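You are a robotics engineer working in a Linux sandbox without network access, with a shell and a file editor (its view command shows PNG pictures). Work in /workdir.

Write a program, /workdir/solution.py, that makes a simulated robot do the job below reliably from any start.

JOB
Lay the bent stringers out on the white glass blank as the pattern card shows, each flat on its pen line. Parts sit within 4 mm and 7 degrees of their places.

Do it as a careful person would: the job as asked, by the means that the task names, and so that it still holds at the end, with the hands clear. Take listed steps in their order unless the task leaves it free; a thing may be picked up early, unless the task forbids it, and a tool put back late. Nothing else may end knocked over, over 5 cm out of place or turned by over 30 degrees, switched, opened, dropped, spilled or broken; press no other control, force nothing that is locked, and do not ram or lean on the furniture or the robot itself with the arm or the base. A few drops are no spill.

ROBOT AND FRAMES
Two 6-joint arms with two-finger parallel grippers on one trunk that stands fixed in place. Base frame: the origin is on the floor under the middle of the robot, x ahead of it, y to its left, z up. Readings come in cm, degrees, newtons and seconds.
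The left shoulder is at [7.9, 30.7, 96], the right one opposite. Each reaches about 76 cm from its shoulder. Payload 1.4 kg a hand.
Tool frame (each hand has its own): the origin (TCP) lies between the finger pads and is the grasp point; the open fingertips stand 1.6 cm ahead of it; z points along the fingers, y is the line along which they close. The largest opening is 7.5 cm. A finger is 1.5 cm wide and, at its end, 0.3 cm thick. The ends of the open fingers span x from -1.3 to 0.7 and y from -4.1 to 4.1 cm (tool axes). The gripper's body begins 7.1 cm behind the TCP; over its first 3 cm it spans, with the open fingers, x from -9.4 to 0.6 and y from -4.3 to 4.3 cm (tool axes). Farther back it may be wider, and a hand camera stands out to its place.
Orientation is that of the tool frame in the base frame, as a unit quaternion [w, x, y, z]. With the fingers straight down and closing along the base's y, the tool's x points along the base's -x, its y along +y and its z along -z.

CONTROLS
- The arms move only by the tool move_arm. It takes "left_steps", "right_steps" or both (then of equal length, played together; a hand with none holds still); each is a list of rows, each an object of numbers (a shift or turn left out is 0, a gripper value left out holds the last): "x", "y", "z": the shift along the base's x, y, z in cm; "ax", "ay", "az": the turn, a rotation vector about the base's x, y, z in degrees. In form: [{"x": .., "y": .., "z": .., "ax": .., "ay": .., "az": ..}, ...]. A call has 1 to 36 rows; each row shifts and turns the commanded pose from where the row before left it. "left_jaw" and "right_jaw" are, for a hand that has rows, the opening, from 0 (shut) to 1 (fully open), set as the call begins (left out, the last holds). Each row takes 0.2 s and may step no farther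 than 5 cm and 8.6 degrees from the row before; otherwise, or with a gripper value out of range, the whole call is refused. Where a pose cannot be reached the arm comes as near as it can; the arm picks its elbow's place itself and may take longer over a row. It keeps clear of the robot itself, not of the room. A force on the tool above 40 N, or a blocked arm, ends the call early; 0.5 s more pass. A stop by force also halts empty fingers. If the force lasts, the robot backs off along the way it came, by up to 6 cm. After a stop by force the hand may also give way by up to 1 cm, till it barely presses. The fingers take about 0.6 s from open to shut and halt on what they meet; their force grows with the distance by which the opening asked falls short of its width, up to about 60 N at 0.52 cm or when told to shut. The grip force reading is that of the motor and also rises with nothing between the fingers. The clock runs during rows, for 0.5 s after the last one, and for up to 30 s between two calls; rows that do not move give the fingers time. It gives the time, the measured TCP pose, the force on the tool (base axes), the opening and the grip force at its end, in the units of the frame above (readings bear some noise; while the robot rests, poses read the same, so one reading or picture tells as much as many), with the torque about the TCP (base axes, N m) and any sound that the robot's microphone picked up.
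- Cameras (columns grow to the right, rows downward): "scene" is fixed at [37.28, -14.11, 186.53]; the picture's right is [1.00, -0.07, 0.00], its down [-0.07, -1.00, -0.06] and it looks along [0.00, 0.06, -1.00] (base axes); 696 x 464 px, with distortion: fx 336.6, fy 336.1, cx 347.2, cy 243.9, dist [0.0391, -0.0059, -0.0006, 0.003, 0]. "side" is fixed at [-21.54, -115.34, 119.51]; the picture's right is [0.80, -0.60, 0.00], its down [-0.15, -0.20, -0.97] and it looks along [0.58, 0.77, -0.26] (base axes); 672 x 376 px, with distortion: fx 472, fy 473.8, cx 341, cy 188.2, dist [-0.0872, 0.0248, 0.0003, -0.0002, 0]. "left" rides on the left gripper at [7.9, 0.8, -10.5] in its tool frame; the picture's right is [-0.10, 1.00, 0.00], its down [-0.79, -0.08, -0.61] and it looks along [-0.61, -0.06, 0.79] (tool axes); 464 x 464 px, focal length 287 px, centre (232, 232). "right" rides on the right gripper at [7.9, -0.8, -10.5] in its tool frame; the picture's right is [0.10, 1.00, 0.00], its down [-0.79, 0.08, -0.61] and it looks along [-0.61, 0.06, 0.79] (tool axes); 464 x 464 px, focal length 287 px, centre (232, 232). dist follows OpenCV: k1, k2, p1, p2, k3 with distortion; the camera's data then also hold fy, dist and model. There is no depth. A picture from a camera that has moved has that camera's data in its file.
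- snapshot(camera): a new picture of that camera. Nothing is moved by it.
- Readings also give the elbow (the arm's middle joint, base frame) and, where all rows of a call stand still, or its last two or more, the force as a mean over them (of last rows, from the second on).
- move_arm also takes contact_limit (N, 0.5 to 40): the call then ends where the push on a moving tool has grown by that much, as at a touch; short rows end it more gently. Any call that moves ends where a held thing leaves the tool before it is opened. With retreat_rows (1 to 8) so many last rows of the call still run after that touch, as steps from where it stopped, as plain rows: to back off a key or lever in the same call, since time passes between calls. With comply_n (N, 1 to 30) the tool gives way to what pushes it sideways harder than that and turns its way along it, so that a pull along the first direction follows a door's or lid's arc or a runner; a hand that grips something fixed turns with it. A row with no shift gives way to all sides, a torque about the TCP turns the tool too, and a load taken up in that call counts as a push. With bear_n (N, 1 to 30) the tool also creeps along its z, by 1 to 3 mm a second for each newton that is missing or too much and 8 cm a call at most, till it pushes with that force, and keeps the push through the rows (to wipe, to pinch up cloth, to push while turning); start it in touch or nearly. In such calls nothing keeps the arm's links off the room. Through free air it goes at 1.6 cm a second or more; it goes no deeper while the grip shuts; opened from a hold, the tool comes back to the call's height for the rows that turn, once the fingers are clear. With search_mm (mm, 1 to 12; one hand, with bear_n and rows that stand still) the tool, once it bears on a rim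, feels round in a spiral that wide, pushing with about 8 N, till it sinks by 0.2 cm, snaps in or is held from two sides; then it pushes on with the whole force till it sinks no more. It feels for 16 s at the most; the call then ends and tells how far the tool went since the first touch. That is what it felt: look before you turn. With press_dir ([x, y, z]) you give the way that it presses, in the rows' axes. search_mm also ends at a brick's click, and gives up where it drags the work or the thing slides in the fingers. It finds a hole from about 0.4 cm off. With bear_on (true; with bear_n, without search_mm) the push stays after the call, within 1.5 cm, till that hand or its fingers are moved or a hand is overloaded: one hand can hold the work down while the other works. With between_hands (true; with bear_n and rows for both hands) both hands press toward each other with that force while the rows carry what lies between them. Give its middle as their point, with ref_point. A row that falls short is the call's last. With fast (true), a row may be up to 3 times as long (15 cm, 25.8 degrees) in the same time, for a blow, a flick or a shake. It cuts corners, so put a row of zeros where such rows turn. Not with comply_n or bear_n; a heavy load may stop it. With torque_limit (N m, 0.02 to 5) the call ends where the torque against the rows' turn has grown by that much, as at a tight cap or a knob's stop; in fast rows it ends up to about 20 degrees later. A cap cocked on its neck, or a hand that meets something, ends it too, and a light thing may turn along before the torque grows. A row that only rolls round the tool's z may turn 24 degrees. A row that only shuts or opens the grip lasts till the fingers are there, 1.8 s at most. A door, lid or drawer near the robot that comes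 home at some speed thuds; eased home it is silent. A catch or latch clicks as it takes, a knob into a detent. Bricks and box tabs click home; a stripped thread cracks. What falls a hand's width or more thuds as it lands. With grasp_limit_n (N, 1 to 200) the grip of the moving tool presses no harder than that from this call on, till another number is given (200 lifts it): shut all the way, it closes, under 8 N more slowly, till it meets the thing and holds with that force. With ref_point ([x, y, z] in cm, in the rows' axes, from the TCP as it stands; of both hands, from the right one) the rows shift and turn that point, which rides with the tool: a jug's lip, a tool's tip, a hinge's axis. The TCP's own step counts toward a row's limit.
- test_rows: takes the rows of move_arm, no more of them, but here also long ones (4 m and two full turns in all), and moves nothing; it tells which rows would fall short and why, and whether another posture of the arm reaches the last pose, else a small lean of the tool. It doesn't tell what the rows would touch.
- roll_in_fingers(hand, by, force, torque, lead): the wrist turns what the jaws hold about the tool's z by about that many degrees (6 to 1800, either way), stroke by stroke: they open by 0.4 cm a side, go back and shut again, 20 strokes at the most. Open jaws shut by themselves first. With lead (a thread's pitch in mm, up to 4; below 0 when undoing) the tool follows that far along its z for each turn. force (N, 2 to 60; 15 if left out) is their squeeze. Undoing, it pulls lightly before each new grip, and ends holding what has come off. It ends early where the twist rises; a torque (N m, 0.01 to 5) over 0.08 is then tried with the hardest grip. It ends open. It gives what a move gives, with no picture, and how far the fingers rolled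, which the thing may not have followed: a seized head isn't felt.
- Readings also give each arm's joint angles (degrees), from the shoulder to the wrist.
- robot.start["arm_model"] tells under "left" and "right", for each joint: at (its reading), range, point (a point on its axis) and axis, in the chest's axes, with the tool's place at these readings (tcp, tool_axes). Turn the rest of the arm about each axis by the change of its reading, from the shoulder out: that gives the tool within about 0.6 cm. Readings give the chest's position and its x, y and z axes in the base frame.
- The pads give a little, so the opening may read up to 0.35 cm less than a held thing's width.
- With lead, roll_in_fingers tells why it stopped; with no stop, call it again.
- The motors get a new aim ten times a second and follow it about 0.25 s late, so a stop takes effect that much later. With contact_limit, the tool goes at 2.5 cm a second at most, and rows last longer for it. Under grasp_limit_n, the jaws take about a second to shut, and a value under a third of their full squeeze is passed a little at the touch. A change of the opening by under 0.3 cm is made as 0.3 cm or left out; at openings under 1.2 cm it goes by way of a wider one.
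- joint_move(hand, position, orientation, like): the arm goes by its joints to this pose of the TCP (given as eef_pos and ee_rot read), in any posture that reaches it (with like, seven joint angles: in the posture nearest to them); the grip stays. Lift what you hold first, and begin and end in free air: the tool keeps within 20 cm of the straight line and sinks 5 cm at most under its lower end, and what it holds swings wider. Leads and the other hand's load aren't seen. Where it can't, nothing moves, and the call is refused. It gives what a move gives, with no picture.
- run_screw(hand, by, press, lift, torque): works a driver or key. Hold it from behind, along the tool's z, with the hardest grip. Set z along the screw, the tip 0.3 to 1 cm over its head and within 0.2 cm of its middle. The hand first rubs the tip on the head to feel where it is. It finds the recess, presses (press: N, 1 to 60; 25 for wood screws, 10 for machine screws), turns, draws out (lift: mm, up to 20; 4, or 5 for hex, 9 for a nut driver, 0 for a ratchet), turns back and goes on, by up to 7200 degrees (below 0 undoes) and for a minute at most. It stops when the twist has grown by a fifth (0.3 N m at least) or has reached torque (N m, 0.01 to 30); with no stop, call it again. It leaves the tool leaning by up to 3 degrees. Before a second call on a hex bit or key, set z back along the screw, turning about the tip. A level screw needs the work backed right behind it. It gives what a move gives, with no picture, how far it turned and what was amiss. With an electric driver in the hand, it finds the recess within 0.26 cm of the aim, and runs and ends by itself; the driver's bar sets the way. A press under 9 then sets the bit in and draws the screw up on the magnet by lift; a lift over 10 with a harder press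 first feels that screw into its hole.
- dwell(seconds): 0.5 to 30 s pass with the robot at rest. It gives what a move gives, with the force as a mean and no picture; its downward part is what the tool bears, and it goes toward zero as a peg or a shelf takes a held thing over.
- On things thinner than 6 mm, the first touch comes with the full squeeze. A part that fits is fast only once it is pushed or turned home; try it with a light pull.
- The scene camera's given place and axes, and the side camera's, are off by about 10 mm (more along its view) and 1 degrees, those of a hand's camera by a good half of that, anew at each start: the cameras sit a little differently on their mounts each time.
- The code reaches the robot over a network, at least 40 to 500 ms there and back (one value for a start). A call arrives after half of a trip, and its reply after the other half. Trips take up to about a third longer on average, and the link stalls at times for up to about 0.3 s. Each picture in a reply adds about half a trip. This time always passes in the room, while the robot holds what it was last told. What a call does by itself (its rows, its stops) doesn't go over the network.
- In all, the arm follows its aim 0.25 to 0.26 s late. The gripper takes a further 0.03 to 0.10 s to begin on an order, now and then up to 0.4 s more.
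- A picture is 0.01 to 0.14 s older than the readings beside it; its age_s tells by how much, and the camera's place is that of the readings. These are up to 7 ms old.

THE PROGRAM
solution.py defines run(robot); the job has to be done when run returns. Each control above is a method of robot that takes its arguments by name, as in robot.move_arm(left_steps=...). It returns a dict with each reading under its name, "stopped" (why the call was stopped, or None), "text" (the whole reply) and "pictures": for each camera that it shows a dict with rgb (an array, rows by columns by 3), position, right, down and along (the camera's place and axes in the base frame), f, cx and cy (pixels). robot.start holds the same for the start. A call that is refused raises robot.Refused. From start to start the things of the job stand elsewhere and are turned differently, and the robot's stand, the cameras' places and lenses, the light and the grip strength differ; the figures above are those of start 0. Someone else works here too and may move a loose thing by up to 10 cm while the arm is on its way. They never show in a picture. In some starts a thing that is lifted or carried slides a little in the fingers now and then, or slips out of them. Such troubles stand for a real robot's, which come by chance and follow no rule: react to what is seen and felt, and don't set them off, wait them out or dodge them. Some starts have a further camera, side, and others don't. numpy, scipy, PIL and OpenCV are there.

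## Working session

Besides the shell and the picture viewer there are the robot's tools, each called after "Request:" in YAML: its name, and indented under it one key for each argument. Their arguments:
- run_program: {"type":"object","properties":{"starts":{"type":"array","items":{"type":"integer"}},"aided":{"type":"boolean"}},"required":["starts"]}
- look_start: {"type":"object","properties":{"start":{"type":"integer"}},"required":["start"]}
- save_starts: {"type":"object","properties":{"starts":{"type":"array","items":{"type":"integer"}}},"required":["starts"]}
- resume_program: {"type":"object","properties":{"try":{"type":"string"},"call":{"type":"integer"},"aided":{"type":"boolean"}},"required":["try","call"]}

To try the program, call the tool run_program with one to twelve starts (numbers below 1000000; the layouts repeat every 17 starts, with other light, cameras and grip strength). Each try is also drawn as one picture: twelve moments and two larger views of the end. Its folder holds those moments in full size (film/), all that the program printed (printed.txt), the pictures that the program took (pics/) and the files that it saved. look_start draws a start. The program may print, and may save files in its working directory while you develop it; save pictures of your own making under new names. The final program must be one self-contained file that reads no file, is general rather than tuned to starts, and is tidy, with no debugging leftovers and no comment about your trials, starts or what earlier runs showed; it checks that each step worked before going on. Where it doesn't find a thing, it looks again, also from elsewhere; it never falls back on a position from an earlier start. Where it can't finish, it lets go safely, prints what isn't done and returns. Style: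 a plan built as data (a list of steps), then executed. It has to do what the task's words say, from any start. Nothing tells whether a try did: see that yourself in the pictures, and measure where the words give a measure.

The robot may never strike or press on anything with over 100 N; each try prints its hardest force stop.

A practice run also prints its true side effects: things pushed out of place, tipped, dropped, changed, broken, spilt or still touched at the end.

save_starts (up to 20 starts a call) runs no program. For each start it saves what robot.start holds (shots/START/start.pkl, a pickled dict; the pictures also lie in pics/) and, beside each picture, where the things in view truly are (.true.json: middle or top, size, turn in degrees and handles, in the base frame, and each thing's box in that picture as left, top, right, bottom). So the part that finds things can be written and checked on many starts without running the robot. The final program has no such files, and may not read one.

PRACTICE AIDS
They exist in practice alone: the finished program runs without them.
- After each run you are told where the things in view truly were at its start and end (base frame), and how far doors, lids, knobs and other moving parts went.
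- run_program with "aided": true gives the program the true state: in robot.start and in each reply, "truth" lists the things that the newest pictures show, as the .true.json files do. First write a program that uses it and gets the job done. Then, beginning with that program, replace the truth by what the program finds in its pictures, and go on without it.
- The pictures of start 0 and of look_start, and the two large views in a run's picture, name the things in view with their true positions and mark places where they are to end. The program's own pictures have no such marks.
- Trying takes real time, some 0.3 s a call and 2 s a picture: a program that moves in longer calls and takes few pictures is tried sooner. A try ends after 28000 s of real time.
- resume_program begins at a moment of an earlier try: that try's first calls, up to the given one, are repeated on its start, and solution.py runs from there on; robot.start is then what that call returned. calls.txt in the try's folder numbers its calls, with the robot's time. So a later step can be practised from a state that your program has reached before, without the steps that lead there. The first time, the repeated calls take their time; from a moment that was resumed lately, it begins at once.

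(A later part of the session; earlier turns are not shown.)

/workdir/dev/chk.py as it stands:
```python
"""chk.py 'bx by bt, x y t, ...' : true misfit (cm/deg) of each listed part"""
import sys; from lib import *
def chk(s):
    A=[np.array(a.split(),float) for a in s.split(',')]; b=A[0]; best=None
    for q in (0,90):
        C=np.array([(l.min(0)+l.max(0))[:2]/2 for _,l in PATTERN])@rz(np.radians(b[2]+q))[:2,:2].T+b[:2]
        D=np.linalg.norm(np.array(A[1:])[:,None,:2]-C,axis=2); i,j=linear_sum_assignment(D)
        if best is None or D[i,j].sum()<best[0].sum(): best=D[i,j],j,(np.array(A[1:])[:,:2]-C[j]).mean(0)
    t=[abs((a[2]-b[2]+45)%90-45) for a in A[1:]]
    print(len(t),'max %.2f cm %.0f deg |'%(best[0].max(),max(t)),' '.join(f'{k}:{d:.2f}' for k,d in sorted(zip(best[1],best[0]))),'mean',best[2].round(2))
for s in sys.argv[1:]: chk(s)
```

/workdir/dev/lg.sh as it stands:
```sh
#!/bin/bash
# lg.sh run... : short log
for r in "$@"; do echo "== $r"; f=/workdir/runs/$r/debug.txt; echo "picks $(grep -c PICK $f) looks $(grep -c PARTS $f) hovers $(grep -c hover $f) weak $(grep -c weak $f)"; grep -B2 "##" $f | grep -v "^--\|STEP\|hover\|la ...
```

```bash
cd /workdir/dev && export OMP_NUM_THREADS=1 OPENBLAS_NUM_THREADS=1; python3 chk.py "46.6 -11.2 168,41.2 -2.9 77,52.0 -19.6 -102,38.2 -16.8 168,54.7 -5.9 -12,45.7 -12.1 -102,47.6 -10.7 77,36.9 -17.5 168,56.5 -4.9 -12,40.3 -1.5 79,52.8 -20.9 -102,48.4 -3.3 78,45.0 -19.1 -102,39.7 -9.9 168,53.8 -12.7 -13" \
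"45.6 -0.6 6,51.7 7.3 7,53.3 -6.7 -84,37.8 5.5 96,39.5 -8.2 -173,46.4 0.5 96,44.9 -1.6 -83,38.4 -9.6 -173,52.8 8.5 7,36.7 6.6 97,54.7 -7.8 -84,44.8 7.4 96,46.5 -8.7 -83,38.4 -1.3 -174,52.9 0.2 7" \
"49.0 0.4 -5,55.4 -7.1 -95,41.3 -5.9 174,42.8 8.0 84,56.5 6.9 -5,49.8 1.2 86,48.0 -0.5 -95,57.9 7.9 -4,56.5 -8.2 -95,40.1 -7.0 175,41.4 9.1 84,49.6 8.5 85,48.4 -7.6 -95,41.9 1.1 175,56.3 0.0 -4" \
"43.5 -12.5 -90,50.4 -5.4 -1,36.6 -5.4 90,50.5 -19.4 -90,36.5 -19.4 180,42.5 -11.7 -180,44.5 -13.4 0,35.3 -4.4 90,51.7 -4.3 0,35.2 -20.5 180,51.8 -20.8 -88,51.7 -12.6 0,35.5 -12.5 180,43.5 -19.7 -90,43.6 -5.4 90" \
"37.9 -0.6 -93,31.0 6.7 88,30.5 -7.3 178,45.2 6.1 -2,44.6 -7.9 -92,37.0 0.1 177,38.8 -1.4 -3,29.3 -8.3 178,45.7 -9.3 -93,46.6 7.3 -3,30.1 8.1 87,29.7 -0.3 177,46.1 -1.0 -3,38.1 6.6 87,37.6 -7.7 -93" \
"43.5 -2.5 -90,50.4 -9.4 -90,36.4 4.5 90,50.5 4.5 -1,36.6 -9.5 -180,44.3 -3.3 0,42.4 -1.7 180,35.4 -10.7 180,35.4 5.7 90,51.7 -10.9 -89,51.8 5.6 0,35.3 -2.5 180,51.7 -2.6 0,43.5 4.5 89,43.5 -9.8 -90" \
"48.5 -2.5 -90,41.7 -9.6 180,55.6 4.4 0,41.6 4.5 90,55.4 -9.5 -90,49.3 -3.5 -1,47.8 -1.6 -179,56.8 -10.7 -89,56.6 5.6 -1,40.5 -10.6 -180,40.3 5.5 91,40.4 -2.5 -180,56.4 -2.5 0,48.4 4.7 90,48.6 -9.6 -90" \
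"43.6 -7.5 -90,36.6 -14.7 180,50.6 -14.4 -90,36.5 -0.7 90,50.7 -0.4 0,42.6 -6.8 180,44.4 -8.3 0,51.8 0.6 0,35.5 0.6 90,35.4 -15.7 -179,51.7 -15.6 -89,35.4 -7.6 -180,51.8 -7.5 0,43.6 -0.3 90,43.7 -14.7 -90"; ./lg.sh 028_start5{1,2,3,4,5,6,7,8}
```

```text
14 max 0.24 cm 1 deg | 0:0.23 1:0.03 2:0.10 3:0.12 4:0.22 5:0.18 6:0.01 7:0.03 8:0.09 9:0.22 10:0.16 11:0.12 12:0.20 13:0.24 mean [ 0.03 -0.07]
14 max 0.24 cm 1 deg | 0:0.24 1:0.13 2:0.17 3:0.15 4:0.16 5:0.10 6:0.13 7:0.13 8:0.07 9:0.02 10:0.07 11:0.07 12:0.16 13:0.15 mean [0.03 0.04]
14 max 0.29 cm 1 deg | 0:0.16 1:0.05 2:0.16 3:0.23 4:0.13 5:0.06 6:0.09 7:0.29 8:0.11 9:0.14 10:0.10 11:0.13 12:0.08 13:0.26 mean [-0.01  0.06]
14 max 0.22 cm 2 deg | 0:0.10 1:0.14 2:0.14 3:0.00 4:0.14 5:0.10 6:0.10 7:0.22 8:0.14 9:0.10 10:0.14 11:0.10 12:0.14 13:0.00 mean [0.02 0.01]
14 max 0.28 cm 1 deg | 0:0.09 1:0.09 2:0.09 3:0.16 4:0.28 5:0.09 6:0.09 7:0.06 8:0.11 9:0.15 10:0.18 11:0.17 12:0.06 13:0.12 mean [-0.02  0.01]
14 max 0.20 cm 1 deg | 0:0.14 1:0.20 2:0.00 3:0.14 4:0.10 5:0.10 6:0.10 7:0.10 8:0.14 9:0.20 10:0.20 11:0.10 12:0.10 13:0.10 mean [-0.01 -0.04]
14 max 0.22 cm 1 deg | 0:0.10 1:0.10 2:0.14 3:0.14 4:0.10 5:0.20 6:0.22 7:0.22 8:0.20 9:0.22 10:0.10 11:0.00 12:0.22 13:0.14 mean [ 0.03 -0.03]
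14 max 0.22 cm 1 deg | 0:0.10 1:0.14 2:0.14 3:0.10 4:0.22 5:0.14 6:0.20 7:0.00 8:0.10 9:0.14 10:0.00 11:0.14 12:0.10 13:0.10 mean [-0.01 -0.04]
== 028_start51
picks 19 looks 4 hovers 47 weak 0
[492] CHECK 13 0:0.19/0 1:0.18/1 2:0.07/1 3:0.06/1 4:0.17/0 6:0.06/0 7:0.12/0 8:0.09/0 9:0.14/0 10:0.21/1 11:0.05/0 12:0.18/1 13:0.18/1
[495] PICK v85 red [ 38. -17.  75.] ->5 right cost 0.4 open 1.7 pr True z [-0. -0. -1.] share 0.92 moved 0.10 0.4
[500] ## arm stopped: stopped in row 1 (right hand): 
[2] STEP find the blank and the slabs
[492] CHECK 13 0:0.19/0 1:0.18/1 2:0.07/1 3:0.06/1 4:0.17/0 6:0.06/0 7:0.12/0 8:0.09/0 9:0.14/0 10:0.21/1 11:0.05/0 12:0.18/1 13:0.18/1
[542] CHECK 14 0:0.21/0 1:0.17/1 2:0.07/1 3:0.06/1 4:0.18/0 5:0.13/0 6:0.08/0 7:0.14/0 8:0.08/0 9:0.13/0 10:0.20/1 11:0.04/0 12:0.17/1 13:0.17/1
[544] END 14 [ 46.53 -11.23  74.85] t=1020
== 028_start52
picks 16 looks 6 hovers 41 weak 7
[2] STEP find the blank and the slabs
[504] find blank [ 37.83 -25.35  76.3 ] 0.6421530750052312
[622] find blank [45.58 -0.6  74.8 ] 0.9023840054724768
[635] CHECK 14 0:0.14/1 1:0.02/0 2:0.08/1 3:0.18/1 4:0.23/2 5:0.11/1 6:0.14/0 7:0.08/0 8:0.15/0 9:0.05/0 10:0.12/1 11:0.08/0 12:0.20/0 13:0.07/1
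[637] END 14 [45.54 -0.73 74.88] t=1510
== 028_start53
picks 16 looks 8 hovers 41 weak 6
[2] STEP find the blank and the slabs
[518] find blank [ 39.85 -23.78  76.3 ] 0.6636443148705921
[633] find blank [48.85  0.47 74.8 ] 0.8911314560764886
[646] CHECK 14 0:0.06/0 1:0.10/0 2:0.20/1 3:0.21/1 4:0.19/2 5:0.11/0 6:0.07/0 7:0.21/0 8:0.06/0 9:0.15/0 10:0.10/1 11:0.10/0 12:0.09/1 13:0.15/1
[648] END 14 [48.78  0.45 74.96] t=1701
== 028_start54
picks 17 looks 3 hovers 46 weak 0
[2] STEP find the blank and the slabs
[483] CHECK 14 0:0.09/0 1:0.13/1 2:0.22/1 3:0.04/0 4:0.16/0 5:0.10/1 6:0.13/0 7:0.17/0 8:0.12/0 9:0.08/0 10:0.11/0 11:0.09/0 12:0.11/0 13:0.04/0
[485] END 14 [ 43.46 -12.52  74.86] t=991
== 028_start55
picks 16 looks 3 hovers 47 weak 0
[2] STEP find the blank and the slabs
[482] CHECK 14 0:0.06/0 1:0.09/0 2:0.05/0 3:0.17/0 4:0.19/1 5:0.06/0 6:0.12/0 7:0.09/1 8:0.11/0 9:0.11/0 10:0.10/0 11:0.13/0 12:0.09/0 13:0.04/0
[484] END 14 [37.74 -0.68 74.92] t=930
== 028_start56
picks 20 looks 6 hovers 44 weak 2
[322] PICK v51 black [30.9 19.9 76. ] ->0 right cost 1.2 open 1.7 pr False z [ 0.35 -0.03 -0.94] share 0.97 moved 0.08 0.8
[331]   shut w 0.00 off [-0.1   0.01  0.19] F [-0.  2.  0.]
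[331] ##  black 0.00 cm apart
[335] PICK v52 red [ 49.3 -27.4  75.9] ->3 right cost 3.3 open 1.7 pr True z [ 0.43  0.07 -0.9 ] share 0.95 moved 0.09 0.6
[340]   shut w 0.59 off [ 0.13 -0.04  0.35] F [-5. -0.  1.]
[340] ##  red 0.59 cm apart
[417] PICK v70 red [ 49.3 -27.4  76.1] ->3 right cost 4.9 open 1.7 pr False z [ 0.68  0.13 -0.72] share 0.80 moved 0.05 6.1
[423]   shut w 0.00 off [-0.17 -0.04  0.04] F [-4. -1.  2.]
[423] ##  red 0.00 cm apart
[2] STEP find the blank and the slabs
[515] CHECK 13 0:0.16/0 1:0.21/1 2:0.05/1 4:0.10/0 5:0.10/0 6:0.08/1 7:0.12/1 8:0.07/0 9:0.18/0 10:0.19/1 11:0.09/0 12:0.12/0 13:0.10/0
[549] CHECK 14 0:0.17/0 1:0.23/1 2:0.05/1 3:0.12/0 4:0.11/1 5:0.10/0 6:0.09/1 7:0.11/1 8:0.08/0 9:0.18/1 10:0.19/1 11:0.10/0 12:0.12/0 13:0.11/0
[551] END 14 [43.55 -2.47 74.87] t=934
== 028_start57
picks 17 looks 3 hovers 44 weak 0
[87] PICK v4 red [ 32.6 -19.3  74.3] ->7 right cost 0.4 open 1.7 pr True z [ 0.01  0.01 -1.  ] share 0.97 moved 0.05 0.3
[92] ## arm stopped: stopped in row 2 (right hand): 
[2] STEP find the blank and the slabs
[479] CHECK 14 0:0.09/0 1:0.10/1 2:0.10/1 3:0.13/1 4:0.11/0 5:0.16/1 6:0.19/0 7:0.17/0 8:0.18/0 9:0.16/1 10:0.08/0 11:0.01/0 12:0.21/1 13:0.12/0
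[481] END 14 [48.41 -2.49 74.89] t=950
== 028_start58
picks 18 looks 5 hovers 42 weak 1
[288] PICK v43 green [ 46.3 -25.   75.8] ->11 right cost 1.6 open 1.7 pr False z [ 0.05  0.   -1.  ] share 0.97 moved 0.09 4.4
[294]   shut w 0.00 off [-0.08  0.07 -0.01] F [-0.  0.  2.]
[294] ##  green 0.00 cm apart
[425] PICK v71 black [52.9 11.1 76. ] ->4 left cost 6.3 open 1.7 pr False z [ 0.04 -0.2  -0.98] share 0.94 moved 0.11 2.4
[430]   shut w 0.00 off [-0.34 -0.09 -0.  ] F [-9.  1.  0.]
[430] ##  black 0.00 cm apart
[2] STEP find the blank and the slabs
[475] CHECK 13 0:0.10/0 1:0.15/1 2:0.12/0 3:0.09/0 4:0.16/0 5:0.17/0 6:0.23/1 7:0.05/1 8:0.13/0 9:0.12/0 10:0.03/0 12:0.07/0 13:0.10/0
[507] CHECK 14 0:0.10/0 1:0.14/1 2:0.13/0 3:0.08/0 4:0.15/0 5:0.20/1 6:0.24/1 7:0.07/1 8:0.14/0 9:0.10/0 10:0.04/0 11:0.05/0 12:0.05/0 13:0.12/0
[509] END 14 [43.43 -7.54 74.88] t=924
```

View /workdir/runs/028_start53/film.png

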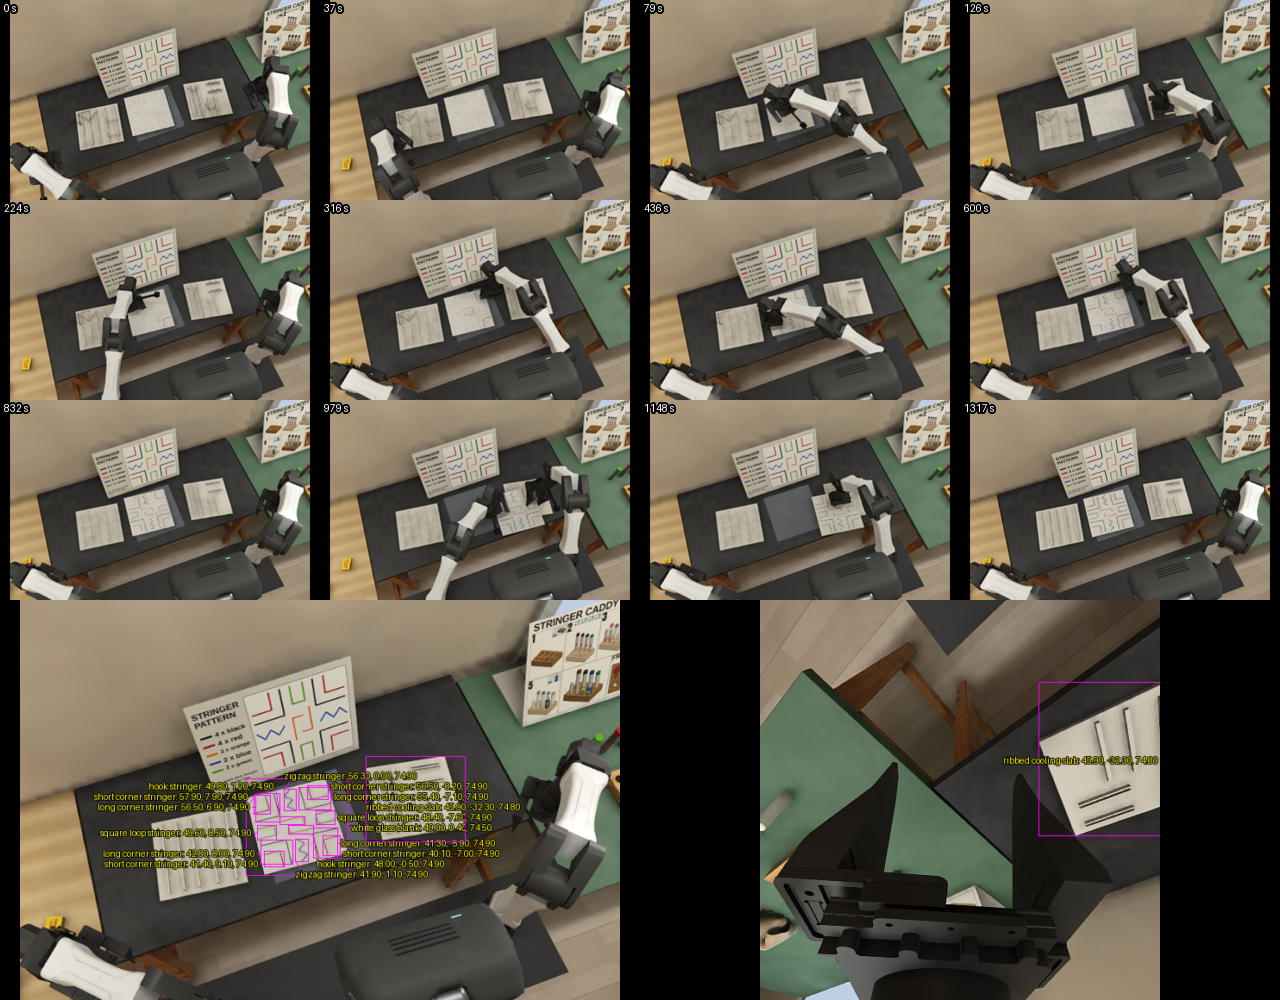

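```bash
cd /workdir/dev && export OMP_NUM_THREADS=1 OPENBLAS_NUM_THREADS=1; cat s6.py; cat r.py; python3 r.py 028_start51 right 494 504; python3 r.py 028_start57 right 86 96; python3 s6.py | tail -30
```

```text
import re,glob,sys,pickle; from lib import *
np.set_printoptions(precision=2,suppress=True,linewidth=200)
rows=[]
for f in sorted(sum((glob.glob(f'/workdir/runs/{a}*/debug.txt') for a in sys.argv[1:]),[])):
    L=open(f).read().split('\n'); st,R=pickle.load(open(f.replace('debug.txt','replies.pkl'),'rb'))
    for a,b in zip(L,L[1:]):
        m=re.search(r'PICK v\d+ (\w+) \[(.*?)\] ->(\w+) (\w+) cost ([\d.]+) open ([\d.]+) pr (\w+) z \[(.*?)\]',a)
        n=re.search(r'\[(\d+)\] (  shut|## Trouble: the arm stopped)',b)
        if m and n:
            h=m[4]; k=int(n[1])-1; p=np.array(m[2].split(),float); z=np.array(m[8].split(),float)
            if R[k][1].get(h+'_jaw')!=0: print('other',f,b[:80]); continue
            rows.append((n[2]!='  shut',m[7]=='True',p[2],np.degrees(np.arccos(-z[2])),R[k-1][2][h+'_contact_force'][2],R[k][2][h+'_width'],R[k][2]['clock']-R[k-1][2]['clock']))
            if rows[-1][0]: print(f[14:25],m[1],p,h,z,np.array(rows[-1]))
A=np.array(rows,float); print(len(A),A[:,1].sum())
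for lo,hi in ((74,74.2),(74.2,74.55),(74.55,75.3),(75.3,78)):
    s=(A[:,1]>0)&(A[:,2]>=lo)&(A[:,2]<hi); print(lo,hi,s.sum(),A[s,0].sum(),'F',np.percentile(A[s,4],[10,50,90]) if s.any() else '')
from devlib import *
st,R=pickle.load(open('../runs/'+sys.argv[1]+'/replies.pkl','rb')); h=sys.argv[2]
for n in range(int(sys.argv[3]),int(sys.argv[4])+1):
    k,o,r,c=R[n-1]
    if k!='move_arm': print(n,k); continue
    rows=o.get(h+'_steps',[]); d=np.sum([[w[a] for a in ('x','y','z','ax','ay','az')] for w in rows],0) if rows else 0
    cmd=R[n][3][h] if n<len(R) else c[h]
    print(n,len(rows),'d',d,{a:round(b,2) for a,b in o.items() if 'steps' not in a},'\n     pos',np.array(r[h+'_eef_pos']),'cmd',cmd[:3,3],'dq',np.degrees(ik(h,cmd)[0]-ik(h,read_pose(r,h))[0]).round(1),'F',np.array(r[h+'_contact_force']).round(0),'w',r[h+'_width'],'q',np.array(r[h+'_joint angles']).round(0),r['stopped'] or '')
494 20 d [ 17.62  29.2  -15.14  -1.49  -2.57 123.63] {'right_jaw': 1.0} 
     pos [ 38.89 -17.4   80.81] cmd [ 39.04 -17.32  80.75] dq [ 0.2  0.   0.1 -0.4 -0.3  0.7] F [-4. -0.  1.] w 7.49 q [ 25.  32.   0. 103.  44.  86. -50.] 
495 snapshot
496 2 d [0. 0. 0. 0. 0. 0.] {'grasp_limit_n': 200.0, 'right_jaw': np.float64(0.23)} 
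     pos [ 39.02 -17.33  80.77] cmd [ 39.04 -17.32  80.75] dq [ 0.2 -0.1  0.2 -0.2 -0.3  0.7] F [-5. -2.  1.] w 1.74 q [ 25.  33.   0. 103.  44.  86. -50.] 
497 4 d [ 0.05 -0.15 -3.12 -0.21  0.31 -0.16] {} 
     pos [ 39.13 -17.37  77.97] cmd [ 39.09 -17.47  77.64] dq [ 0.1  0.3  0.5 -0.8 -0.4  0.5] F [-1.  1.  1.] w 1.74 q [ 25.  36.   0. 104.  38.  86. -50.] 
498 2 d [-0.04 -0.1  -0.53 -0.4  -0.18  0.57] {} 
     pos [ 39.01 -17.55  77.4 ] cmd [ 39.04 -17.58  77.11] dq [ 0.1  0.4  0.1 -0.5 -0.3  0.6] F [0. 0. 2.] w 1.74 q [ 25.  37.   0. 105.  37.  87. -50.] 
499 4 d [ 0.08  0.07 -1.39  0.12  0.09  0.16] {} 
     pos [ 38.97 -17.62  76.12] cmd [ 39.12 -17.51  75.71] dq [ 0.2  0.7 -0.1 -0.8 -0.2  0.7] F [-4. -1.  7.] w 1.74 q [ 25.  39.   0. 106.  36.  87. -50.] 
500 2 d [0. 0. 0. 0. 0. 0.] {'grasp_limit_n': 18.0, 'right_jaw': 0.0} 
     pos [ 39.08 -17.61  76.2 ] cmd [ 39.08 -17.61  76.2 ] dq [0. 0. 0. 0. 0. 0.] F [3. 2. 4.] w 0.2 q [ 25.  39.   0. 105.  36.  87. -51.] stopped in row 1 (right hand): the force on the tool passed its limit at 40 N (the readings are from after the stop); the commanded pose is now the measured one
501 2 d [0. 0. 0. 0. 0. 0.] {'grasp_limit_n': 18.0, 'right_jaw': 0.17} 
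     pos [ 39.29 -17.61  76.19] cmd [ 39.08 -17.61  76.2 ] dq [-0.   0.1 -0.2  0.6  0.3 -0.1] F [4. 2. 4.] w 1.29 q [ 25.  39.   0. 105.  35.  87. -51.] 
502 5 d [ 0.21  0.01  3.54 -0.08 -0.65  0.15] {} 
     pos [ 39.24 -17.73  79.48] cmd [ 39.29 -17.6   79.74] dq [ 0.1 -0.2 -0.3  0.4  0.   0. ] F [ 0. -0. -3.] w 1.3 q [ 25.  34.   0. 104.  41.  87. -51.] 
503 14 d [ -1.88   0.72   2.99   0.64   3.91 -77.62] {'right_jaw': 1.0} 
     pos [ 37.46 -17.09  82.41] cmd [ 37.41 -16.88  82.73] dq [ 0.1 -0.4 -0.1  0.4  0.4 -0.5] F [ 2.  1. -2.] w 7.5 q [ 18.  31.   0. 102.  46.  87.  20.] 
504 snapshot
86 18 d [ 10.23  27.02 -15.87  -0.43  -1.22 108.58] {'right_jaw': 1.0} 
     pos [ 30.85 -18.85  80.1 ] cmd [ 31.22 -18.98  80.02] dq [-0.4  0.1  0.  -0.6 -0.2  1. ] F [-4. -1.  1.] w 7.51 q [ 29.  21.   0. 123.  35.  90. -33.] 
87 snapshot
88 2 d [0. 0. 0. 0. 0. 0.] {'grasp_limit_n': 200.0, 'right_jaw': np.float64(0.23)} 
     pos [ 30.91 -18.85  80.06] cmd [ 31.22 -18.98  80.02] dq [-0.4  0.1 -0.1 -0.3 -0.1  1. ] F [-0.  1. -1.] w 1.7 q [ 29.  21.   0. 123.  35.  90. -33.] 
89 4 d [ 0.04  0.05 -3.1  -0.07  0.09 -0.21] {} 
     pos [ 30.94 -18.88  77.14] cmd [ 31.26 -18.93  76.92] dq [-0.2  0.7 -0.4 -0.3 -0.1  0.7] F [-0.  0.  2.] w 1.7 q [ 29.  26.   0. 125.  28.  90. -33.] 
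90 2 d [ 0.32 -0.05 -0.42 -0.08 -0.13  0.43] {} 
     pos [ 31.23 -18.89  76.59] cmd [ 31.58 -18.98  76.5 ] dq [-0.3  0.2 -0.1 -0.6 -0.2  0.7] F [-3. -1.  2.] w 1.7 q [ 29.  27.   0. 125.  28.  90. -34.] 
91 4 d [ 0.04 -0.04 -1.21  0.1  -0.43 -0.04] {} 
     pos [ 31.18 -19.04  75.59] cmd [ 31.62 -19.01  75.3 ] dq [-0.2  0.6 -0.2 -1.1 -0.2  0.4] F [-1. -1. 11.] w 1.7 q [ 29.  29.   0. 126.  25.  90. -34.] 
92 2 d [0. 0. 0. 0. 0. 0.] {'grasp_limit_n': 18.0, 'right_jaw': 0.0} 
     pos [ 31.15 -18.92  75.61] cmd [ 31.15 -18.92  75.61] dq [0. 0. 0. 0. 0. 0.] F [-3. -1.  2.] w 0.18 q [ 29.  29.   0. 125.  25.  90. -34.] stopped in row 2 (right hand): the force on the tool passed its limit at 40 N (the readings are from after the stop); the commanded pose is now the measured one
93 2 d [0. 0. 0. 0. 0. 0.] {'grasp_limit_n': 18.0, 'right_jaw': 0.17} 
     pos [ 31.37 -18.96  75.64] cmd [ 31.15 -18.92  75.61] dq [ 0.   0.1 -0.1  0.4  0.4 -0.2] F [3. 1. 2.] w 1.29 q [ 29.  29.   0. 125.  25.  90. -34.] 
94 6 d [ 0.2  -0.05  4.32 -0.16 -0.62  0.16] {} 
     pos [ 31.38 -18.98  79.82] cmd [ 31.35 -18.97  79.93] dq [ 0.  -0.2 -0.   0.2 -0.  -0. ] F [ 2.  2. -2.] w 1.29 q [ 29.  22.   0. 123.  34.  90. -34.] 
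95 23 d [  11.4   -11.13    1.78   -2.53   -6.77 -149.64] {'right_jaw': 1.0} 
     pos [ 42.75 -30.03  81.76] cmd [ 42.76 -30.1   81.71] dq [-0.   0.2 -0.3  0.4 -0.2 -0.5] F [-3. -0. -0.] w 7.47 q [ -4.  29.   0. 105.  44.  95.  82.] 
96 snapshotTraceback (most recent call last):
  File "/workdir/dev/s6.py", line 14, in <module>
    A=np.array(rows,float); print(len(A),A[:,1].sum())
                                         ~^^^^^
IndexError: too many indices for array: array is 1-dimensional, but 2 were indexed
```

```bash
cd /workdir/dev && export OMP_NUM_THREADS=1 OPENBLAS_NUM_THREADS=1; python3 s6.py 02 | tail -30; grep -h -o "passed its limit at [0-9]* N" ../runs/*/printed.txt ../runs/*/calls.txt | sort | uniq -c
```

```text
     23 passed its limit at 40 N
      4 passed its limit at 41 N
     10 passed its limit at 42 N
      3 passed its limit at 43 N
      2 passed its limit at 44 NTraceback (most recent call last):
  File "/workdir/dev/s6.py", line 5, in <module>
    L=open(f).read().split('\n'); st,R=pickle.load(open(f.replace('debug.txt','replies.pkl'),'rb'))
                                                   ~~~~^^^^^^^^^^^^^^^^^^^^^^^^^^^^^^^^^^^^^^^^^^^
FileNotFoundError: [Errno 2] No such file or directory: '/workdir/runs/020_start17/replies.pkl'
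```

Request:
run_program:
  starts: [59,60,61,62,63,64,65,66,67]
  aided: false

```text
start 59: the program ran to its end; ended at 1230 s after 696 calls; force stops 0; side effects: none; picture: runs/029_start59/film.png
truly, at the start (base frame, cm): white glass blank middle [32.2, -12.6, 74.8], turned -64.0 degrees; long corner stringer middle [37.9, 6.1, 75.0], turned 63.0 degrees; long corner stringer middle [37.9, 3.1, 74.7], turned 170.0 degrees; long corner stringer middle [40.8, 20.7, 75.8], turned -45.0 degrees; hook stringer middle [26.7, 9.1, 75.8], turned -90.0 degrees; hook stringer middle [34.7, 9.1, 75.8], turned -90.0 degrees; short corner stringer middle [26.7, -50.1, 75.1], turned -28.0 degrees; short corner stringer middle [40.6, -40.1, 76.0], turned -47.0 degrees; short corner stringer middle [38.9, -35.7, 75.8], turned -28.0 degrees; square loop stringer middle [28.9, -52.0, 75.5], turned -69.0 degrees; zigzag stringer middle [38.2, -48.1, 75.8], turned -73.0 degrees; zigzag stringer middle [42.8, -46.7, 75.8], turned -73.0 degrees; ribbed cooling slab middle [32.5, 16.0, 74.8], turned -90.0 degrees; ribbed cooling slab middle [33.5, -44.3, 74.8], turned -73.0 degrees; pattern card middle [56.7, -12.5, 88.3], turned -90.0 degrees
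truly, at the end (base frame, cm): white glass blank middle [32.4, -13.5, 74.5], turned -65.0 degrees; long corner stringer middle [41.7, -17.0, 74.9], turned -65.0 degrees; long corner stringer middle [28.9, -22.9, 74.9], turned -154.0 degrees; long corner stringer middle [23.2, -10.2, 74.9], turned 115.0 degrees; long corner stringer middle [35.8, -4.3, 74.9], turned 26.0 degrees; hook stringer middle [33.5, -14.1, 74.9], turned 25.0 degrees; hook stringer middle [31.2, -13.2, 74.9], turned -155.0 degrees; short corner stringer middle [21.5, -9.5, 74.9], turned 114.0 degrees; short corner stringer middle [43.4, -17.5, 74.9], turned -66.0 degrees; short corner stringer middle [36.4, -2.8, 74.9], turned 24.0 degrees; short corner stringer middle [28.4, -24.3, 74.9], turned -155.0 degrees; square loop stringer middle [25.0, -16.9, 74.9], turned -155.0 degrees; square loop stringer middle [39.7, -10.2, 74.9], turned 25.0 degrees; zigzag stringer middle [29.4, -7.1, 74.9], turned 114.0 degrees; zigzag stringer middle [35.2, -20.0, 74.9], turned -65.0 degrees; matchbox middle [28.0, 55.0, 74.9], turned -20.0 degrees
Trouble: the fingers do not hold the black stringer; they are 0.00 cm apart

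start 60: the program ran to its end; ended at 1101 s after 565 calls; force stops 0; side effects: none; picture: runs/029_start60/film.png
truly, at the start (base frame, cm): white glass blank middle [38.9, -17.0, 74.6], turned 1.0 degrees; long corner stringer middle [55.8, 21.1, 74.9], turned -33.0 degrees; long corner stringer middle [45.9, -15.8, 75.1], turned -74.0 degrees; long corner stringer middle [50.6, 18.5, 75.8], turned -56.0 degrees; hook stringer middle [34.4, 10.0, 75.8], turned -101.0 degrees; hook stringer middle [42.3, 8.4, 75.8], turned -101.0 degrees; short corner stringer middle [51.9, -15.1, 74.3], turned 60.0 degrees; short corner stringer middle [52.7, -12.4, 74.3], turned 5.0 degrees; short corner stringer middle [47.0, -3.7, 74.3], turned 26.0 degrees; short corner stringer middle [53.0, -36.7, 75.8], turned -43.0 degrees; square loop stringer middle [33.5, -32.6, 74.6], turned -149.0 degrees; square loop stringer middle [41.8, -31.3, 74.8], turned 127.0 degrees; zigzag stringer middle [49.1, -48.4, 75.8], turned -88.0 degrees; zigzag stringer middle [53.9, -48.3, 75.8], turned -88.0 degrees; ribbed cooling slab middle [41.5, 15.6, 74.8], turned -101.0 degrees; ribbed cooling slab middle [45.5, -43.5, 74.8], turned -88.0 degrees
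truly, at the end (base frame, cm): white glass blank middle [38.8, -17.8, 74.5], turned 0.0 degrees; long corner stringer middle [45.6, -10.7, 74.9], turned 1.0 degrees; long corner stringer middle [31.8, -24.8, 74.9], turned -90.0 degrees; long corner stringer middle [45.8, -24.9, 74.9], turned -90.0 degrees; long corner stringer middle [31.7, -11.0, 74.9], turned 92.0 degrees; hook stringer middle [39.7, -17.0, 74.9], turned 90.0 degrees; hook stringer middle [38.0, -18.6, 74.9], turned -89.0 degrees; short corner stringer middle [30.6, -26.0, 74.9], turned -89.0 degrees; short corner stringer middle [47.1, -25.9, 74.9], turned 0.0 degrees; short corner stringer middle [30.5, -9.5, 74.9], turned 91.0 degrees; short corner stringer middle [46.9, -9.7, 74.9], turned 0.0 degrees; square loop stringer middle [38.7, -25.7, 74.9], turned -90.0 degrees; square loop stringer middle [38.7, -9.8, 74.9], turned 91.0 degrees; zigzag stringer middle [45.9, -17.9, 74.9], turned 0.0 degrees; zigzag stringer middle [31.6, -17.8, 74.9], turned -179.0 degrees; yellow pane middle [29.0, 67.5, 80.2], turned -180.0 degrees

start 61: the program ran to its end; ended at 1188 s after 657 calls; force stops 1, the hardest at 40 N; side effects: none; picture: runs/029_start61/film.png
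truly, at the start (base frame, cm): white glass blank middle [42.8, -11.5, 74.7], turned -18.0 degrees; long corner stringer middle [47.2, 2.3, 74.2], turned 2.0 degrees; long corner stringer middle [46.3, -5.4, 75.2], turned 151.0 degrees; long corner stringer middle [37.9, 6.4, 74.1], turned 40.0 degrees; long corner stringer middle [53.2, 21.9, 75.8], turned -47.0 degrees; hook stringer middle [38.8, 10.7, 75.8], turned -91.0 degrees; hook stringer middle [46.8, 10.5, 75.8], turned -91.0 degrees; short corner stringer middle [52.8, -57.1, 74.1], turned -108.0 degrees; short corner stringer middle [39.6, -29.0, 74.9], turned 119.0 degrees; short corner stringer middle [34.3, -22.6, 74.2], turned 11.0 degrees; short corner stringer middle [51.1, -33.2, 75.8], turned -47.0 degrees; square loop stringer middle [31.6, -49.9, 74.6], turned -140.0 degrees; zigzag stringer middle [46.6, -44.7, 75.8], turned -92.0 degrees; zigzag stringer middle [51.4, -44.8, 75.8], turned -92.0 degrees; ribbed cooling slab middle [44.7, 17.4, 74.8], turned -92.0 degrees; ribbed cooling slab middle [43.2, -39.6, 74.8], turned -92.0 degrees
truly, at the end (base frame, cm): white glass blank middle [42.7, -11.6, 74.5], turned -18.0 degrees; long corner stringer middle [51.6, -7.2, 74.9], turned -19.0 degrees; long corner stringer middle [34.0, -15.8, 74.9], turned 162.0 degrees; long corner stringer middle [47.1, -20.4, 74.9], turned -109.0 degrees; long corner stringer middle [38.4, -2.8, 74.9], turned 71.0 degrees; hook stringer middle [41.7, -12.0, 74.9], turned -108.0 degrees; hook stringer middle [43.7, -11.0, 74.9], turned 72.0 degrees; short corner stringer middle [32.3, -16.9, 74.9], turned 161.0 degrees; short corner stringer middle [53.0, -6.5, 74.9], turned -18.0 degrees; short corner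 stringer middle [37.5, -1.3, 74.9], turned 72.0 degrees; short corner stringer middle [47.9, -22.0, 74.9], turned -109.0 degrees; square loop stringer middle [40.1, -19.1, 74.9], turned -108.0 degrees; square loop stringer middle [45.3, -3.9, 74.9], turned 71.0 degrees; zigzag stringer middle [49.5, -13.8, 74.9], turned -19.0 degrees; zigzag stringer middle [35.8, -9.2, 74.9], turned 162.0 degrees; yellow pane middle [34.0, 67.5, 80.2], turned -180.0 degrees
Trouble: the arm stopped: stopped in row 1 (right hand): the force on the tool passed its limit at 40 N (the readings are from after the stop); the commanded pose is now the measured one

start 62: the program ran to its end; ended at 831 s after 523 calls; force stops 1, the hardest at 40 N; side effects: none; picture: runs/029_start62/film.png
truly, at the start (base frame, cm): white glass blank middle [47.6, -5.9, 74.5], turned 174.0 degrees; long corner stringer middle [41.4, 7.8, 75.0], turned 76.0 degrees; long corner stringer middle [57.9, 32.1, 75.1], turned 2.0 degrees; long corner stringer middle [55.4, 33.7, 74.6], turned 111.0 degrees; long corner stringer middle [60.0, 24.4, 75.8], turned -47.0 degrees; hook stringer middle [45.4, 13.4, 75.8], turned -92.0 degrees; hook stringer middle [53.4, 13.1, 75.8], turned -92.0 degrees; short corner stringer middle [32.9, -38.9, 74.1], turned -103.0 degrees; short corner stringer middle [54.8, -10.6, 74.9], turned -46.0 degrees; short corner stringer middle [59.1, -26.2, 74.1], turned -161.0 degrees; short corner stringer middle [57.6, -31.4, 75.8], turned -49.0 degrees; square loop stringer middle [51.5, -10.8, 75.0], turned 107.0 degrees; square loop stringer middle [50.2, -45.2, 75.5], turned -97.0 degrees; zigzag stringer middle [52.6, -42.7, 75.8], turned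 -94.0 degrees; zigzag stringer middle [57.4, -43.0, 75.8], turned -94.0 degrees; ribbed cooling slab middle [49.5, -37.5, 74.8], turned -94.0 degrees
truly, at the end (base frame, cm): white glass blank middle [47.6, -5.9, 74.5], turned 174.0 degrees; long corner stringer middle [39.8, -12.1, 74.9], turned 175.0 degrees; long corner stringer middle [41.2, 1.6, 74.9], turned 85.0 degrees; long corner stringer middle [55.2, 0.4, 74.9], turned -7.0 degrees; long corner stringer middle [53.8, -13.5, 74.9], turned -96.0 degrees; hook stringer middle [48.4, -5.1, 74.9], turned 84.0 degrees; hook stringer middle [46.6, -6.8, 74.9], turned -97.0 degrees; short corner stringer middle [40.1, 3.3, 74.9], turned 85.0 degrees; short corner stringer middle [54.9, -14.9, 74.9], turned -96.0 degrees; short corner stringer middle [38.6, -13.2, 74.9], turned 174.0 degrees; short corner stringer middle [56.7, 1.3, 74.9], turned -6.0 degrees; square loop stringer middle [46.8, -13.9, 74.9], turned -96.0 degrees; square loop stringer middle [48.4, 2.1, 74.9], turned 85.0 degrees; zigzag stringer middle [40.5, -5.3, 74.9], turned 174.0 degrees; zigzag stringer middle [54.8, -6.5, 74.9], turned -6.0 degrees; yellow pane middle [34.0, 72.5, 80.2], turned -180.0 degrees
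Trouble: the arm stopped: stopped in row 2 (right hand): the force on the tool passed its limit at 40 N (the readings are from after the stop); the commanded pose is now the measured one

start 63: the program ran to its end; ended at 972 s after 539 calls; force stops 0; side effects: none; picture: runs/029_start63/film.png
truly, at the start (base frame, cm): white glass blank middle [38.6, -12.3, 74.5], turned 92.0 degrees; long corner stringer middle [33.2, -1.6, 74.9], turned -133.0 degrees; long corner stringer middle [46.2, 34.4, 74.9], turned 10.0 degrees; long corner stringer middle [34.2, 2.7, 74.6], turned 101.0 degrees; long corner stringer middle [47.2, 26.3, 75.8], turned -67.0 degrees; hook stringer middle [29.7, 20.9, 75.8], turned -112.0 degrees; hook stringer middle [37.1, 17.9, 75.8], turned -112.0 degrees; short corner stringer middle [33.7, -27.7, 75.0], turned -167.0 degrees; short corner stringer middle [32.6, -11.2, 74.9], turned 41.0 degrees; short corner stringer middle [49.1, -14.3, 74.9], turned -23.0 degrees; short corner stringer middle [41.9, -31.8, 75.8], turned -44.0 degrees; square loop stringer middle [36.7, -48.2, 75.6], turned 123.0 degrees; square loop stringer middle [33.0, -32.9, 75.8], turned 176.0 degrees; zigzag stringer middle [38.0, -43.5, 75.8], turned -89.0 degrees; zigzag stringer middle [42.8, -43.4, 75.8], turned -89.0 degrees; ribbed cooling slab middle [37.7, 25.1, 74.8], turned -112.0 degrees
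truly, at the end (base frame, cm): white glass blank middle [38.6, -12.3, 74.5], turned 92.0 degrees; long corner stringer middle [31.8, -19.6, 74.9], turned -178.0 degrees; long corner stringer middle [45.8, -19.0, 74.9], turned -88.0 degrees; long corner stringer middle [31.3, -5.5, 74.9], turned 92.0 degrees; long corner stringer middle [45.2, -4.9, 74.9], turned 3.0 degrees; hook stringer middle [37.7, -11.5, 74.9], turned -178.0 degrees; hook stringer middle [39.6, -13.1, 74.9], turned 2.0 degrees; short corner stringer middle [30.8, -20.8, 74.9], turned -178.0 degrees; short corner stringer middle [30.1, -4.4, 74.9], turned 92.0 degrees; short corner stringer middle [46.5, -3.7, 74.9], turned 2.0 degrees; short corner stringer middle [47.2, -20.2, 74.9], turned -88.0 degrees; square loop stringer middle [30.5, -12.5, 74.9], turned -178.0 degrees; square loop stringer middle [46.8, -12.0, 74.9], turned 2.0 degrees; zigzag stringer middle [38.4, -5.2, 74.9], turned 92.0 degrees; zigzag stringer middle [38.8, -19.6, 74.9], turned -88.0 degrees; ribbed cooling slab middle [34.3, -38.6, 74.8], turned -88.0 degrees

start 64: the program ran to its end; ended at 782 s after 477 calls; force stops 0; side effects: none; picture: runs/029_start64/film.png
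truly, at the start (base frame, cm): white glass blank middle [43.5, -2.5, 74.5], turned -90.0 degrees; long corner stringer middle [34.8, 26.4, 75.4], turned 163.0 degrees; long corner stringer middle [40.0, 36.5, 75.4], turned 146.0 degrees; long corner stringer middle [38.8, 25.3, 75.8], turned 132.0 degrees; long corner stringer middle [53.6, 29.2, 75.8], turned -54.0 degrees; hook stringer middle [37.8, 20.1, 75.8], turned -99.0 degrees; hook stringer middle [45.7, 18.8, 75.8], turned -99.0 degrees; short corner stringer middle [39.4, -9.6, 74.9], turned -41.0 degrees; short corner stringer middle [31.5, -43.4, 74.1], turned 179.0 degrees; short corner stringer middle [52.6, -39.8, 75.7], turned 53.0 degrees; short corner stringer middle [49.6, -26.8, 75.8], turned -32.0 degrees; square loop stringer middle [36.3, -45.5, 75.1], turned 13.0 degrees; square loop stringer middle [40.1, -30.0, 75.8], turned 165.0 degrees; zigzag stringer middle [48.1, -39.1, 75.8], turned -77.0 degrees; zigzag stringer middle [52.8, -38.0, 75.8], turned -77.0 degrees; ribbed cooling slab middle [44.6, 25.9, 74.8], turned -99.0 degrees
truly, at the end (base frame, cm): white glass blank middle [43.5, -2.5, 74.5], turned -90.0 degrees; long corner stringer middle [36.6, -9.5, 74.9], turned 180.0 degrees; long corner stringer middle [50.5, 4.6, 74.9], turned 0.0 degrees; long corner stringer middle [36.5, 4.6, 74.9], turned 90.0 degrees; long corner stringer middle [50.3, -9.5, 74.9], turned -90.0 degrees; hook stringer middle [44.3, -3.2, 74.9], turned 0.0 degrees; hook stringer middle [42.4, -1.6, 74.9], turned 179.0 degrees; short corner stringer middle [35.3, -10.7, 74.9], turned 180.0 degrees; short corner stringer middle [51.7, -10.7, 74.9], turned -90.0 degrees; short corner stringer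 middle [51.8, 5.6, 74.9], turned 0.0 degrees; short corner stringer middle [35.2, 5.8, 74.9], turned 89.0 degrees; square loop stringer middle [51.7, -2.6, 74.9], turned 0.0 degrees; square loop stringer middle [35.5, -2.6, 74.9], turned 180.0 degrees; zigzag stringer middle [43.5, -9.8, 74.9], turned -90.0 degrees; zigzag stringer middle [43.5, 4.7, 74.9], turned 90.0 degrees; matchbox middle [38.0, 65.0, 74.9], turned -20.0 degrees

start 65: the program ran to its end; ended at 726 s after 430 calls; force stops 0; side effects: none; picture: runs/029_start65/film.png
truly, at the start (base frame, cm): white glass blank middle [49.6, -2.8, 74.5], turned -90.0 degrees; long corner stringer middle [48.0, 22.6, 75.9], turned -14.0 degrees; long corner stringer middle [38.3, 10.3, 75.1], turned -46.0 degrees; long corner stringer middle [41.8, 5.6, 74.5], turned 180.0 degrees; long corner stringer middle [56.6, 30.4, 75.8], turned -45.0 degrees; hook stringer middle [42.6, 18.7, 75.8], turned -90.0 degrees; hook stringer middle [50.6, 18.8, 75.8], turned -90.0 degrees; short corner stringer middle [53.2, 2.4, 74.9], turned 20.0 degrees; short corner stringer middle [47.1, -13.6, 74.9], turned -96.0 degrees; short corner stringer middle [36.0, 1.1, 74.2], turned -58.0 degrees; short corner stringer middle [55.1, -32.6, 75.8], turned -33.0 degrees; square loop stringer middle [60.9, -44.1, 75.1], turned 22.0 degrees; square loop stringer middle [49.0, 0.5, 74.9], turned -72.0 degrees; zigzag stringer middle [53.4, -44.9, 75.8], turned -78.0 degrees; zigzag stringer middle [58.1, -43.8, 75.8], turned -78.0 degrees; ribbed cooling slab middle [48.4, 25.7, 74.8], turned -90.0 degrees
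truly, at the end (base frame, cm): white glass blank middle [49.6, -2.8, 74.5], turned -90.0 degrees; long corner stringer middle [42.4, 4.1, 74.9], turned 90.0 degrees; long corner stringer middle [56.5, -9.7, 74.9], turned -90.0 degrees; long corner stringer middle [42.7, -9.9, 74.9], turned -180.0 degrees; long corner stringer middle [56.5, 4.2, 74.9], turned 0.0 degrees; hook stringer middle [50.6, -3.6, 74.9], turned 1.0 degrees; hook stringer middle [48.7, -2.0, 74.9], turned -179.0 degrees; short corner stringer middle [41.2, 5.1, 74.9], turned 90.0 degrees; short corner stringer middle [57.8, -10.9, 74.9], turned -89.0 degrees; short corner stringer middle [57.7, 5.6, 74.9], turned 0.0 degrees; short corner stringer middle [41.4, -11.0, 74.9], turned -179.0 degrees; square loop stringer middle [57.7, -2.8, 74.9], turned 1.0 degrees; square loop stringer middle [41.5, -2.8, 74.9], turned -179.0 degrees; zigzag stringer middle [49.7, -10.2, 74.9], turned -90.0 degrees; zigzag stringer middle [49.5, 4.3, 74.9], turned 91.0 degrees; matchbox middle [43.0, 60.0, 74.9], turned -20.0 degrees

start 66: the program ran to its end; ended at 812 s after 484 calls; force stops 0; side effects: none; picture: runs/029_start66/film.png
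truly, at the start (base frame, cm): white glass blank middle [28.6, -16.6, 74.5], turned -92.0 degrees; long corner stringer middle [19.4, 13.7, 74.7], turned -59.0 degrees; long corner stringer middle [43.2, -9.8, 74.8], turned 27.0 degrees; long corner stringer middle [26.8, -22.1, 74.9], turned -105.0 degrees; long corner stringer middle [38.4, 21.3, 75.8], turned -32.0 degrees; hook stringer middle [27.1, 6.9, 75.8], turned -77.0 degrees; hook stringer middle [34.9, 8.7, 75.8], turned -77.0 degrees; short corner stringer middle [23.8, -59.1, 75.1], turned -131.0 degrees; short corner stringer middle [20.8, -39.4, 74.1], turned -96.0 degrees; short corner stringer middle [44.7, -53.6, 74.1], turned 175.0 degrees; short corner stringer middle [38.9, -44.7, 75.8], turned -50.0 degrees; square loop stringer middle [32.8, -22.6, 74.9], turned -175.0 degrees; square loop stringer middle [41.6, -49.0, 75.4], turned -14.0 degrees; zigzag stringer middle [33.8, -55.9, 75.8], turned -95.0 degrees; zigzag stringer middle [38.6, -56.3, 75.8], turned -95.0 degrees; ribbed cooling slab middle [30.7, -50.6, 74.8], turned -95.0 degrees
truly, at the end (base frame, cm): white glass blank middle [28.6, -16.6, 74.5], turned -92.0 degrees; long corner stringer middle [21.8, -9.5, 74.9], turned 89.0 degrees; long corner stringer middle [35.4, -23.8, 74.9], turned -92.0 degrees; long corner stringer middle [21.4, -23.4, 74.9], turned 178.0 degrees; long corner stringer middle [35.6, -9.8, 74.9], turned -2.0 degrees; hook stringer middle [27.8, -15.7, 74.9], turned 178.0 degrees; hook stringer middle [29.5, -17.5, 74.9], turned -2.0 degrees; short corner stringer middle [37.1, -8.5, 74.9], turned -2.0 degrees; short corner stringer middle [20.2, -24.6, 74.9], turned 178.0 degrees; short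 corner stringer middle [36.6, -25.0, 74.9], turned -92.0 degrees; short corner stringer middle [20.6, -8.0, 74.9], turned 89.0 degrees; square loop stringer middle [20.5, -16.4, 74.9], turned 178.0 degrees; square loop stringer middle [36.7, -16.7, 74.9], turned -2.0 degrees; zigzag stringer middle [28.8, -9.5, 74.9], turned 88.0 degrees; zigzag stringer middle [28.5, -23.7, 74.9], turned -92.0 degrees; matchbox middle [28.0, 50.0, 74.9], turned -20.0 degrees
Trouble: the fingers do not hold the black stringer; they are 0.00 cm apart

start 67: the program ran to its end; ended at 757 s after 442 calls; force stops 0; side effects: none; picture: runs/029_start67/film.png
truly, at the start (base frame, cm): white glass blank middle [35.9, -8.6, 74.5], turned 87.0 degrees; long corner stringer middle [42.6, 11.7, 75.1], turned 60.0 degrees; long corner stringer middle [24.0, -3.4, 74.5], turned 75.0 degrees; long corner stringer middle [32.4, 12.7, 75.1], turned -14.0 degrees; long corner stringer middle [46.9, 26.0, 75.8], turned -58.0 degrees; hook stringer middle [30.6, 17.8, 75.8], turned -103.0 degrees; hook stringer middle [38.4, 16.0, 75.8], turned -103.0 degrees; short corner stringer middle [35.9, -20.6, 75.1], turned -10.0 degrees; short corner stringer middle [38.1, -21.8, 74.5], turned 0.0 degrees; short corner stringer middle [41.3, -49.0, 75.1], turned -144.0 degrees; short corner stringer middle [47.1, -32.4, 75.8], turned -51.0 degrees; square loop stringer middle [30.1, -26.7, 74.9], turned -163.0 degrees; square loop stringer middle [49.9, -46.4, 74.8], turned -4.0 degrees; zigzag stringer middle [41.8, -43.5, 75.8], turned -96.0 degrees; zigzag stringer middle [46.6, -44.0, 75.8], turned -96.0 degrees; ribbed cooling slab middle [38.8, -38.2, 74.8],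 turned -96.0 degrees
truly, at the end (base frame, cm): white glass blank middle [35.9, -8.6, 74.5], turned 87.0 degrees; long corner stringer middle [28.4, -15.2, 74.9], turned 177.0 degrees; long corner stringer middle [29.4, -1.2, 74.9], turned 86.0 degrees; long corner stringer middle [42.4, -15.9, 74.9], turned -93.0 degrees; long corner stringer middle [43.2, -2.0, 74.9], turned -3.0 degrees; hook stringer middle [35.2, -7.8, 74.9], turned 177.0 degrees; hook stringer middle [36.8, -9.5, 74.9], turned -3.0 degrees; short corner stringer middle [27.3, -16.4, 74.9], turned 177.0 degrees; short corner stringer middle [28.2, 0.0, 74.9], turned 87.0 degrees; short corner stringer middle [43.8, -17.3, 74.9], turned -92.0 degrees; short corner stringer middle [44.6, -1.0, 74.9], turned -3.0 degrees; square loop stringer middle [27.9, -8.0, 74.9], turned 177.0 degrees; square loop stringer middle [44.0, -9.0, 74.9], turned -3.0 degrees; zigzag stringer middle [36.4, -1.4, 74.9], turned 86.0 degrees; zigzag stringer middle [35.5, -15.8, 74.9], turned -93.0 degrees; matchbox middle [33.0, 60.0, 74.9], turned -20.0 degrees
```

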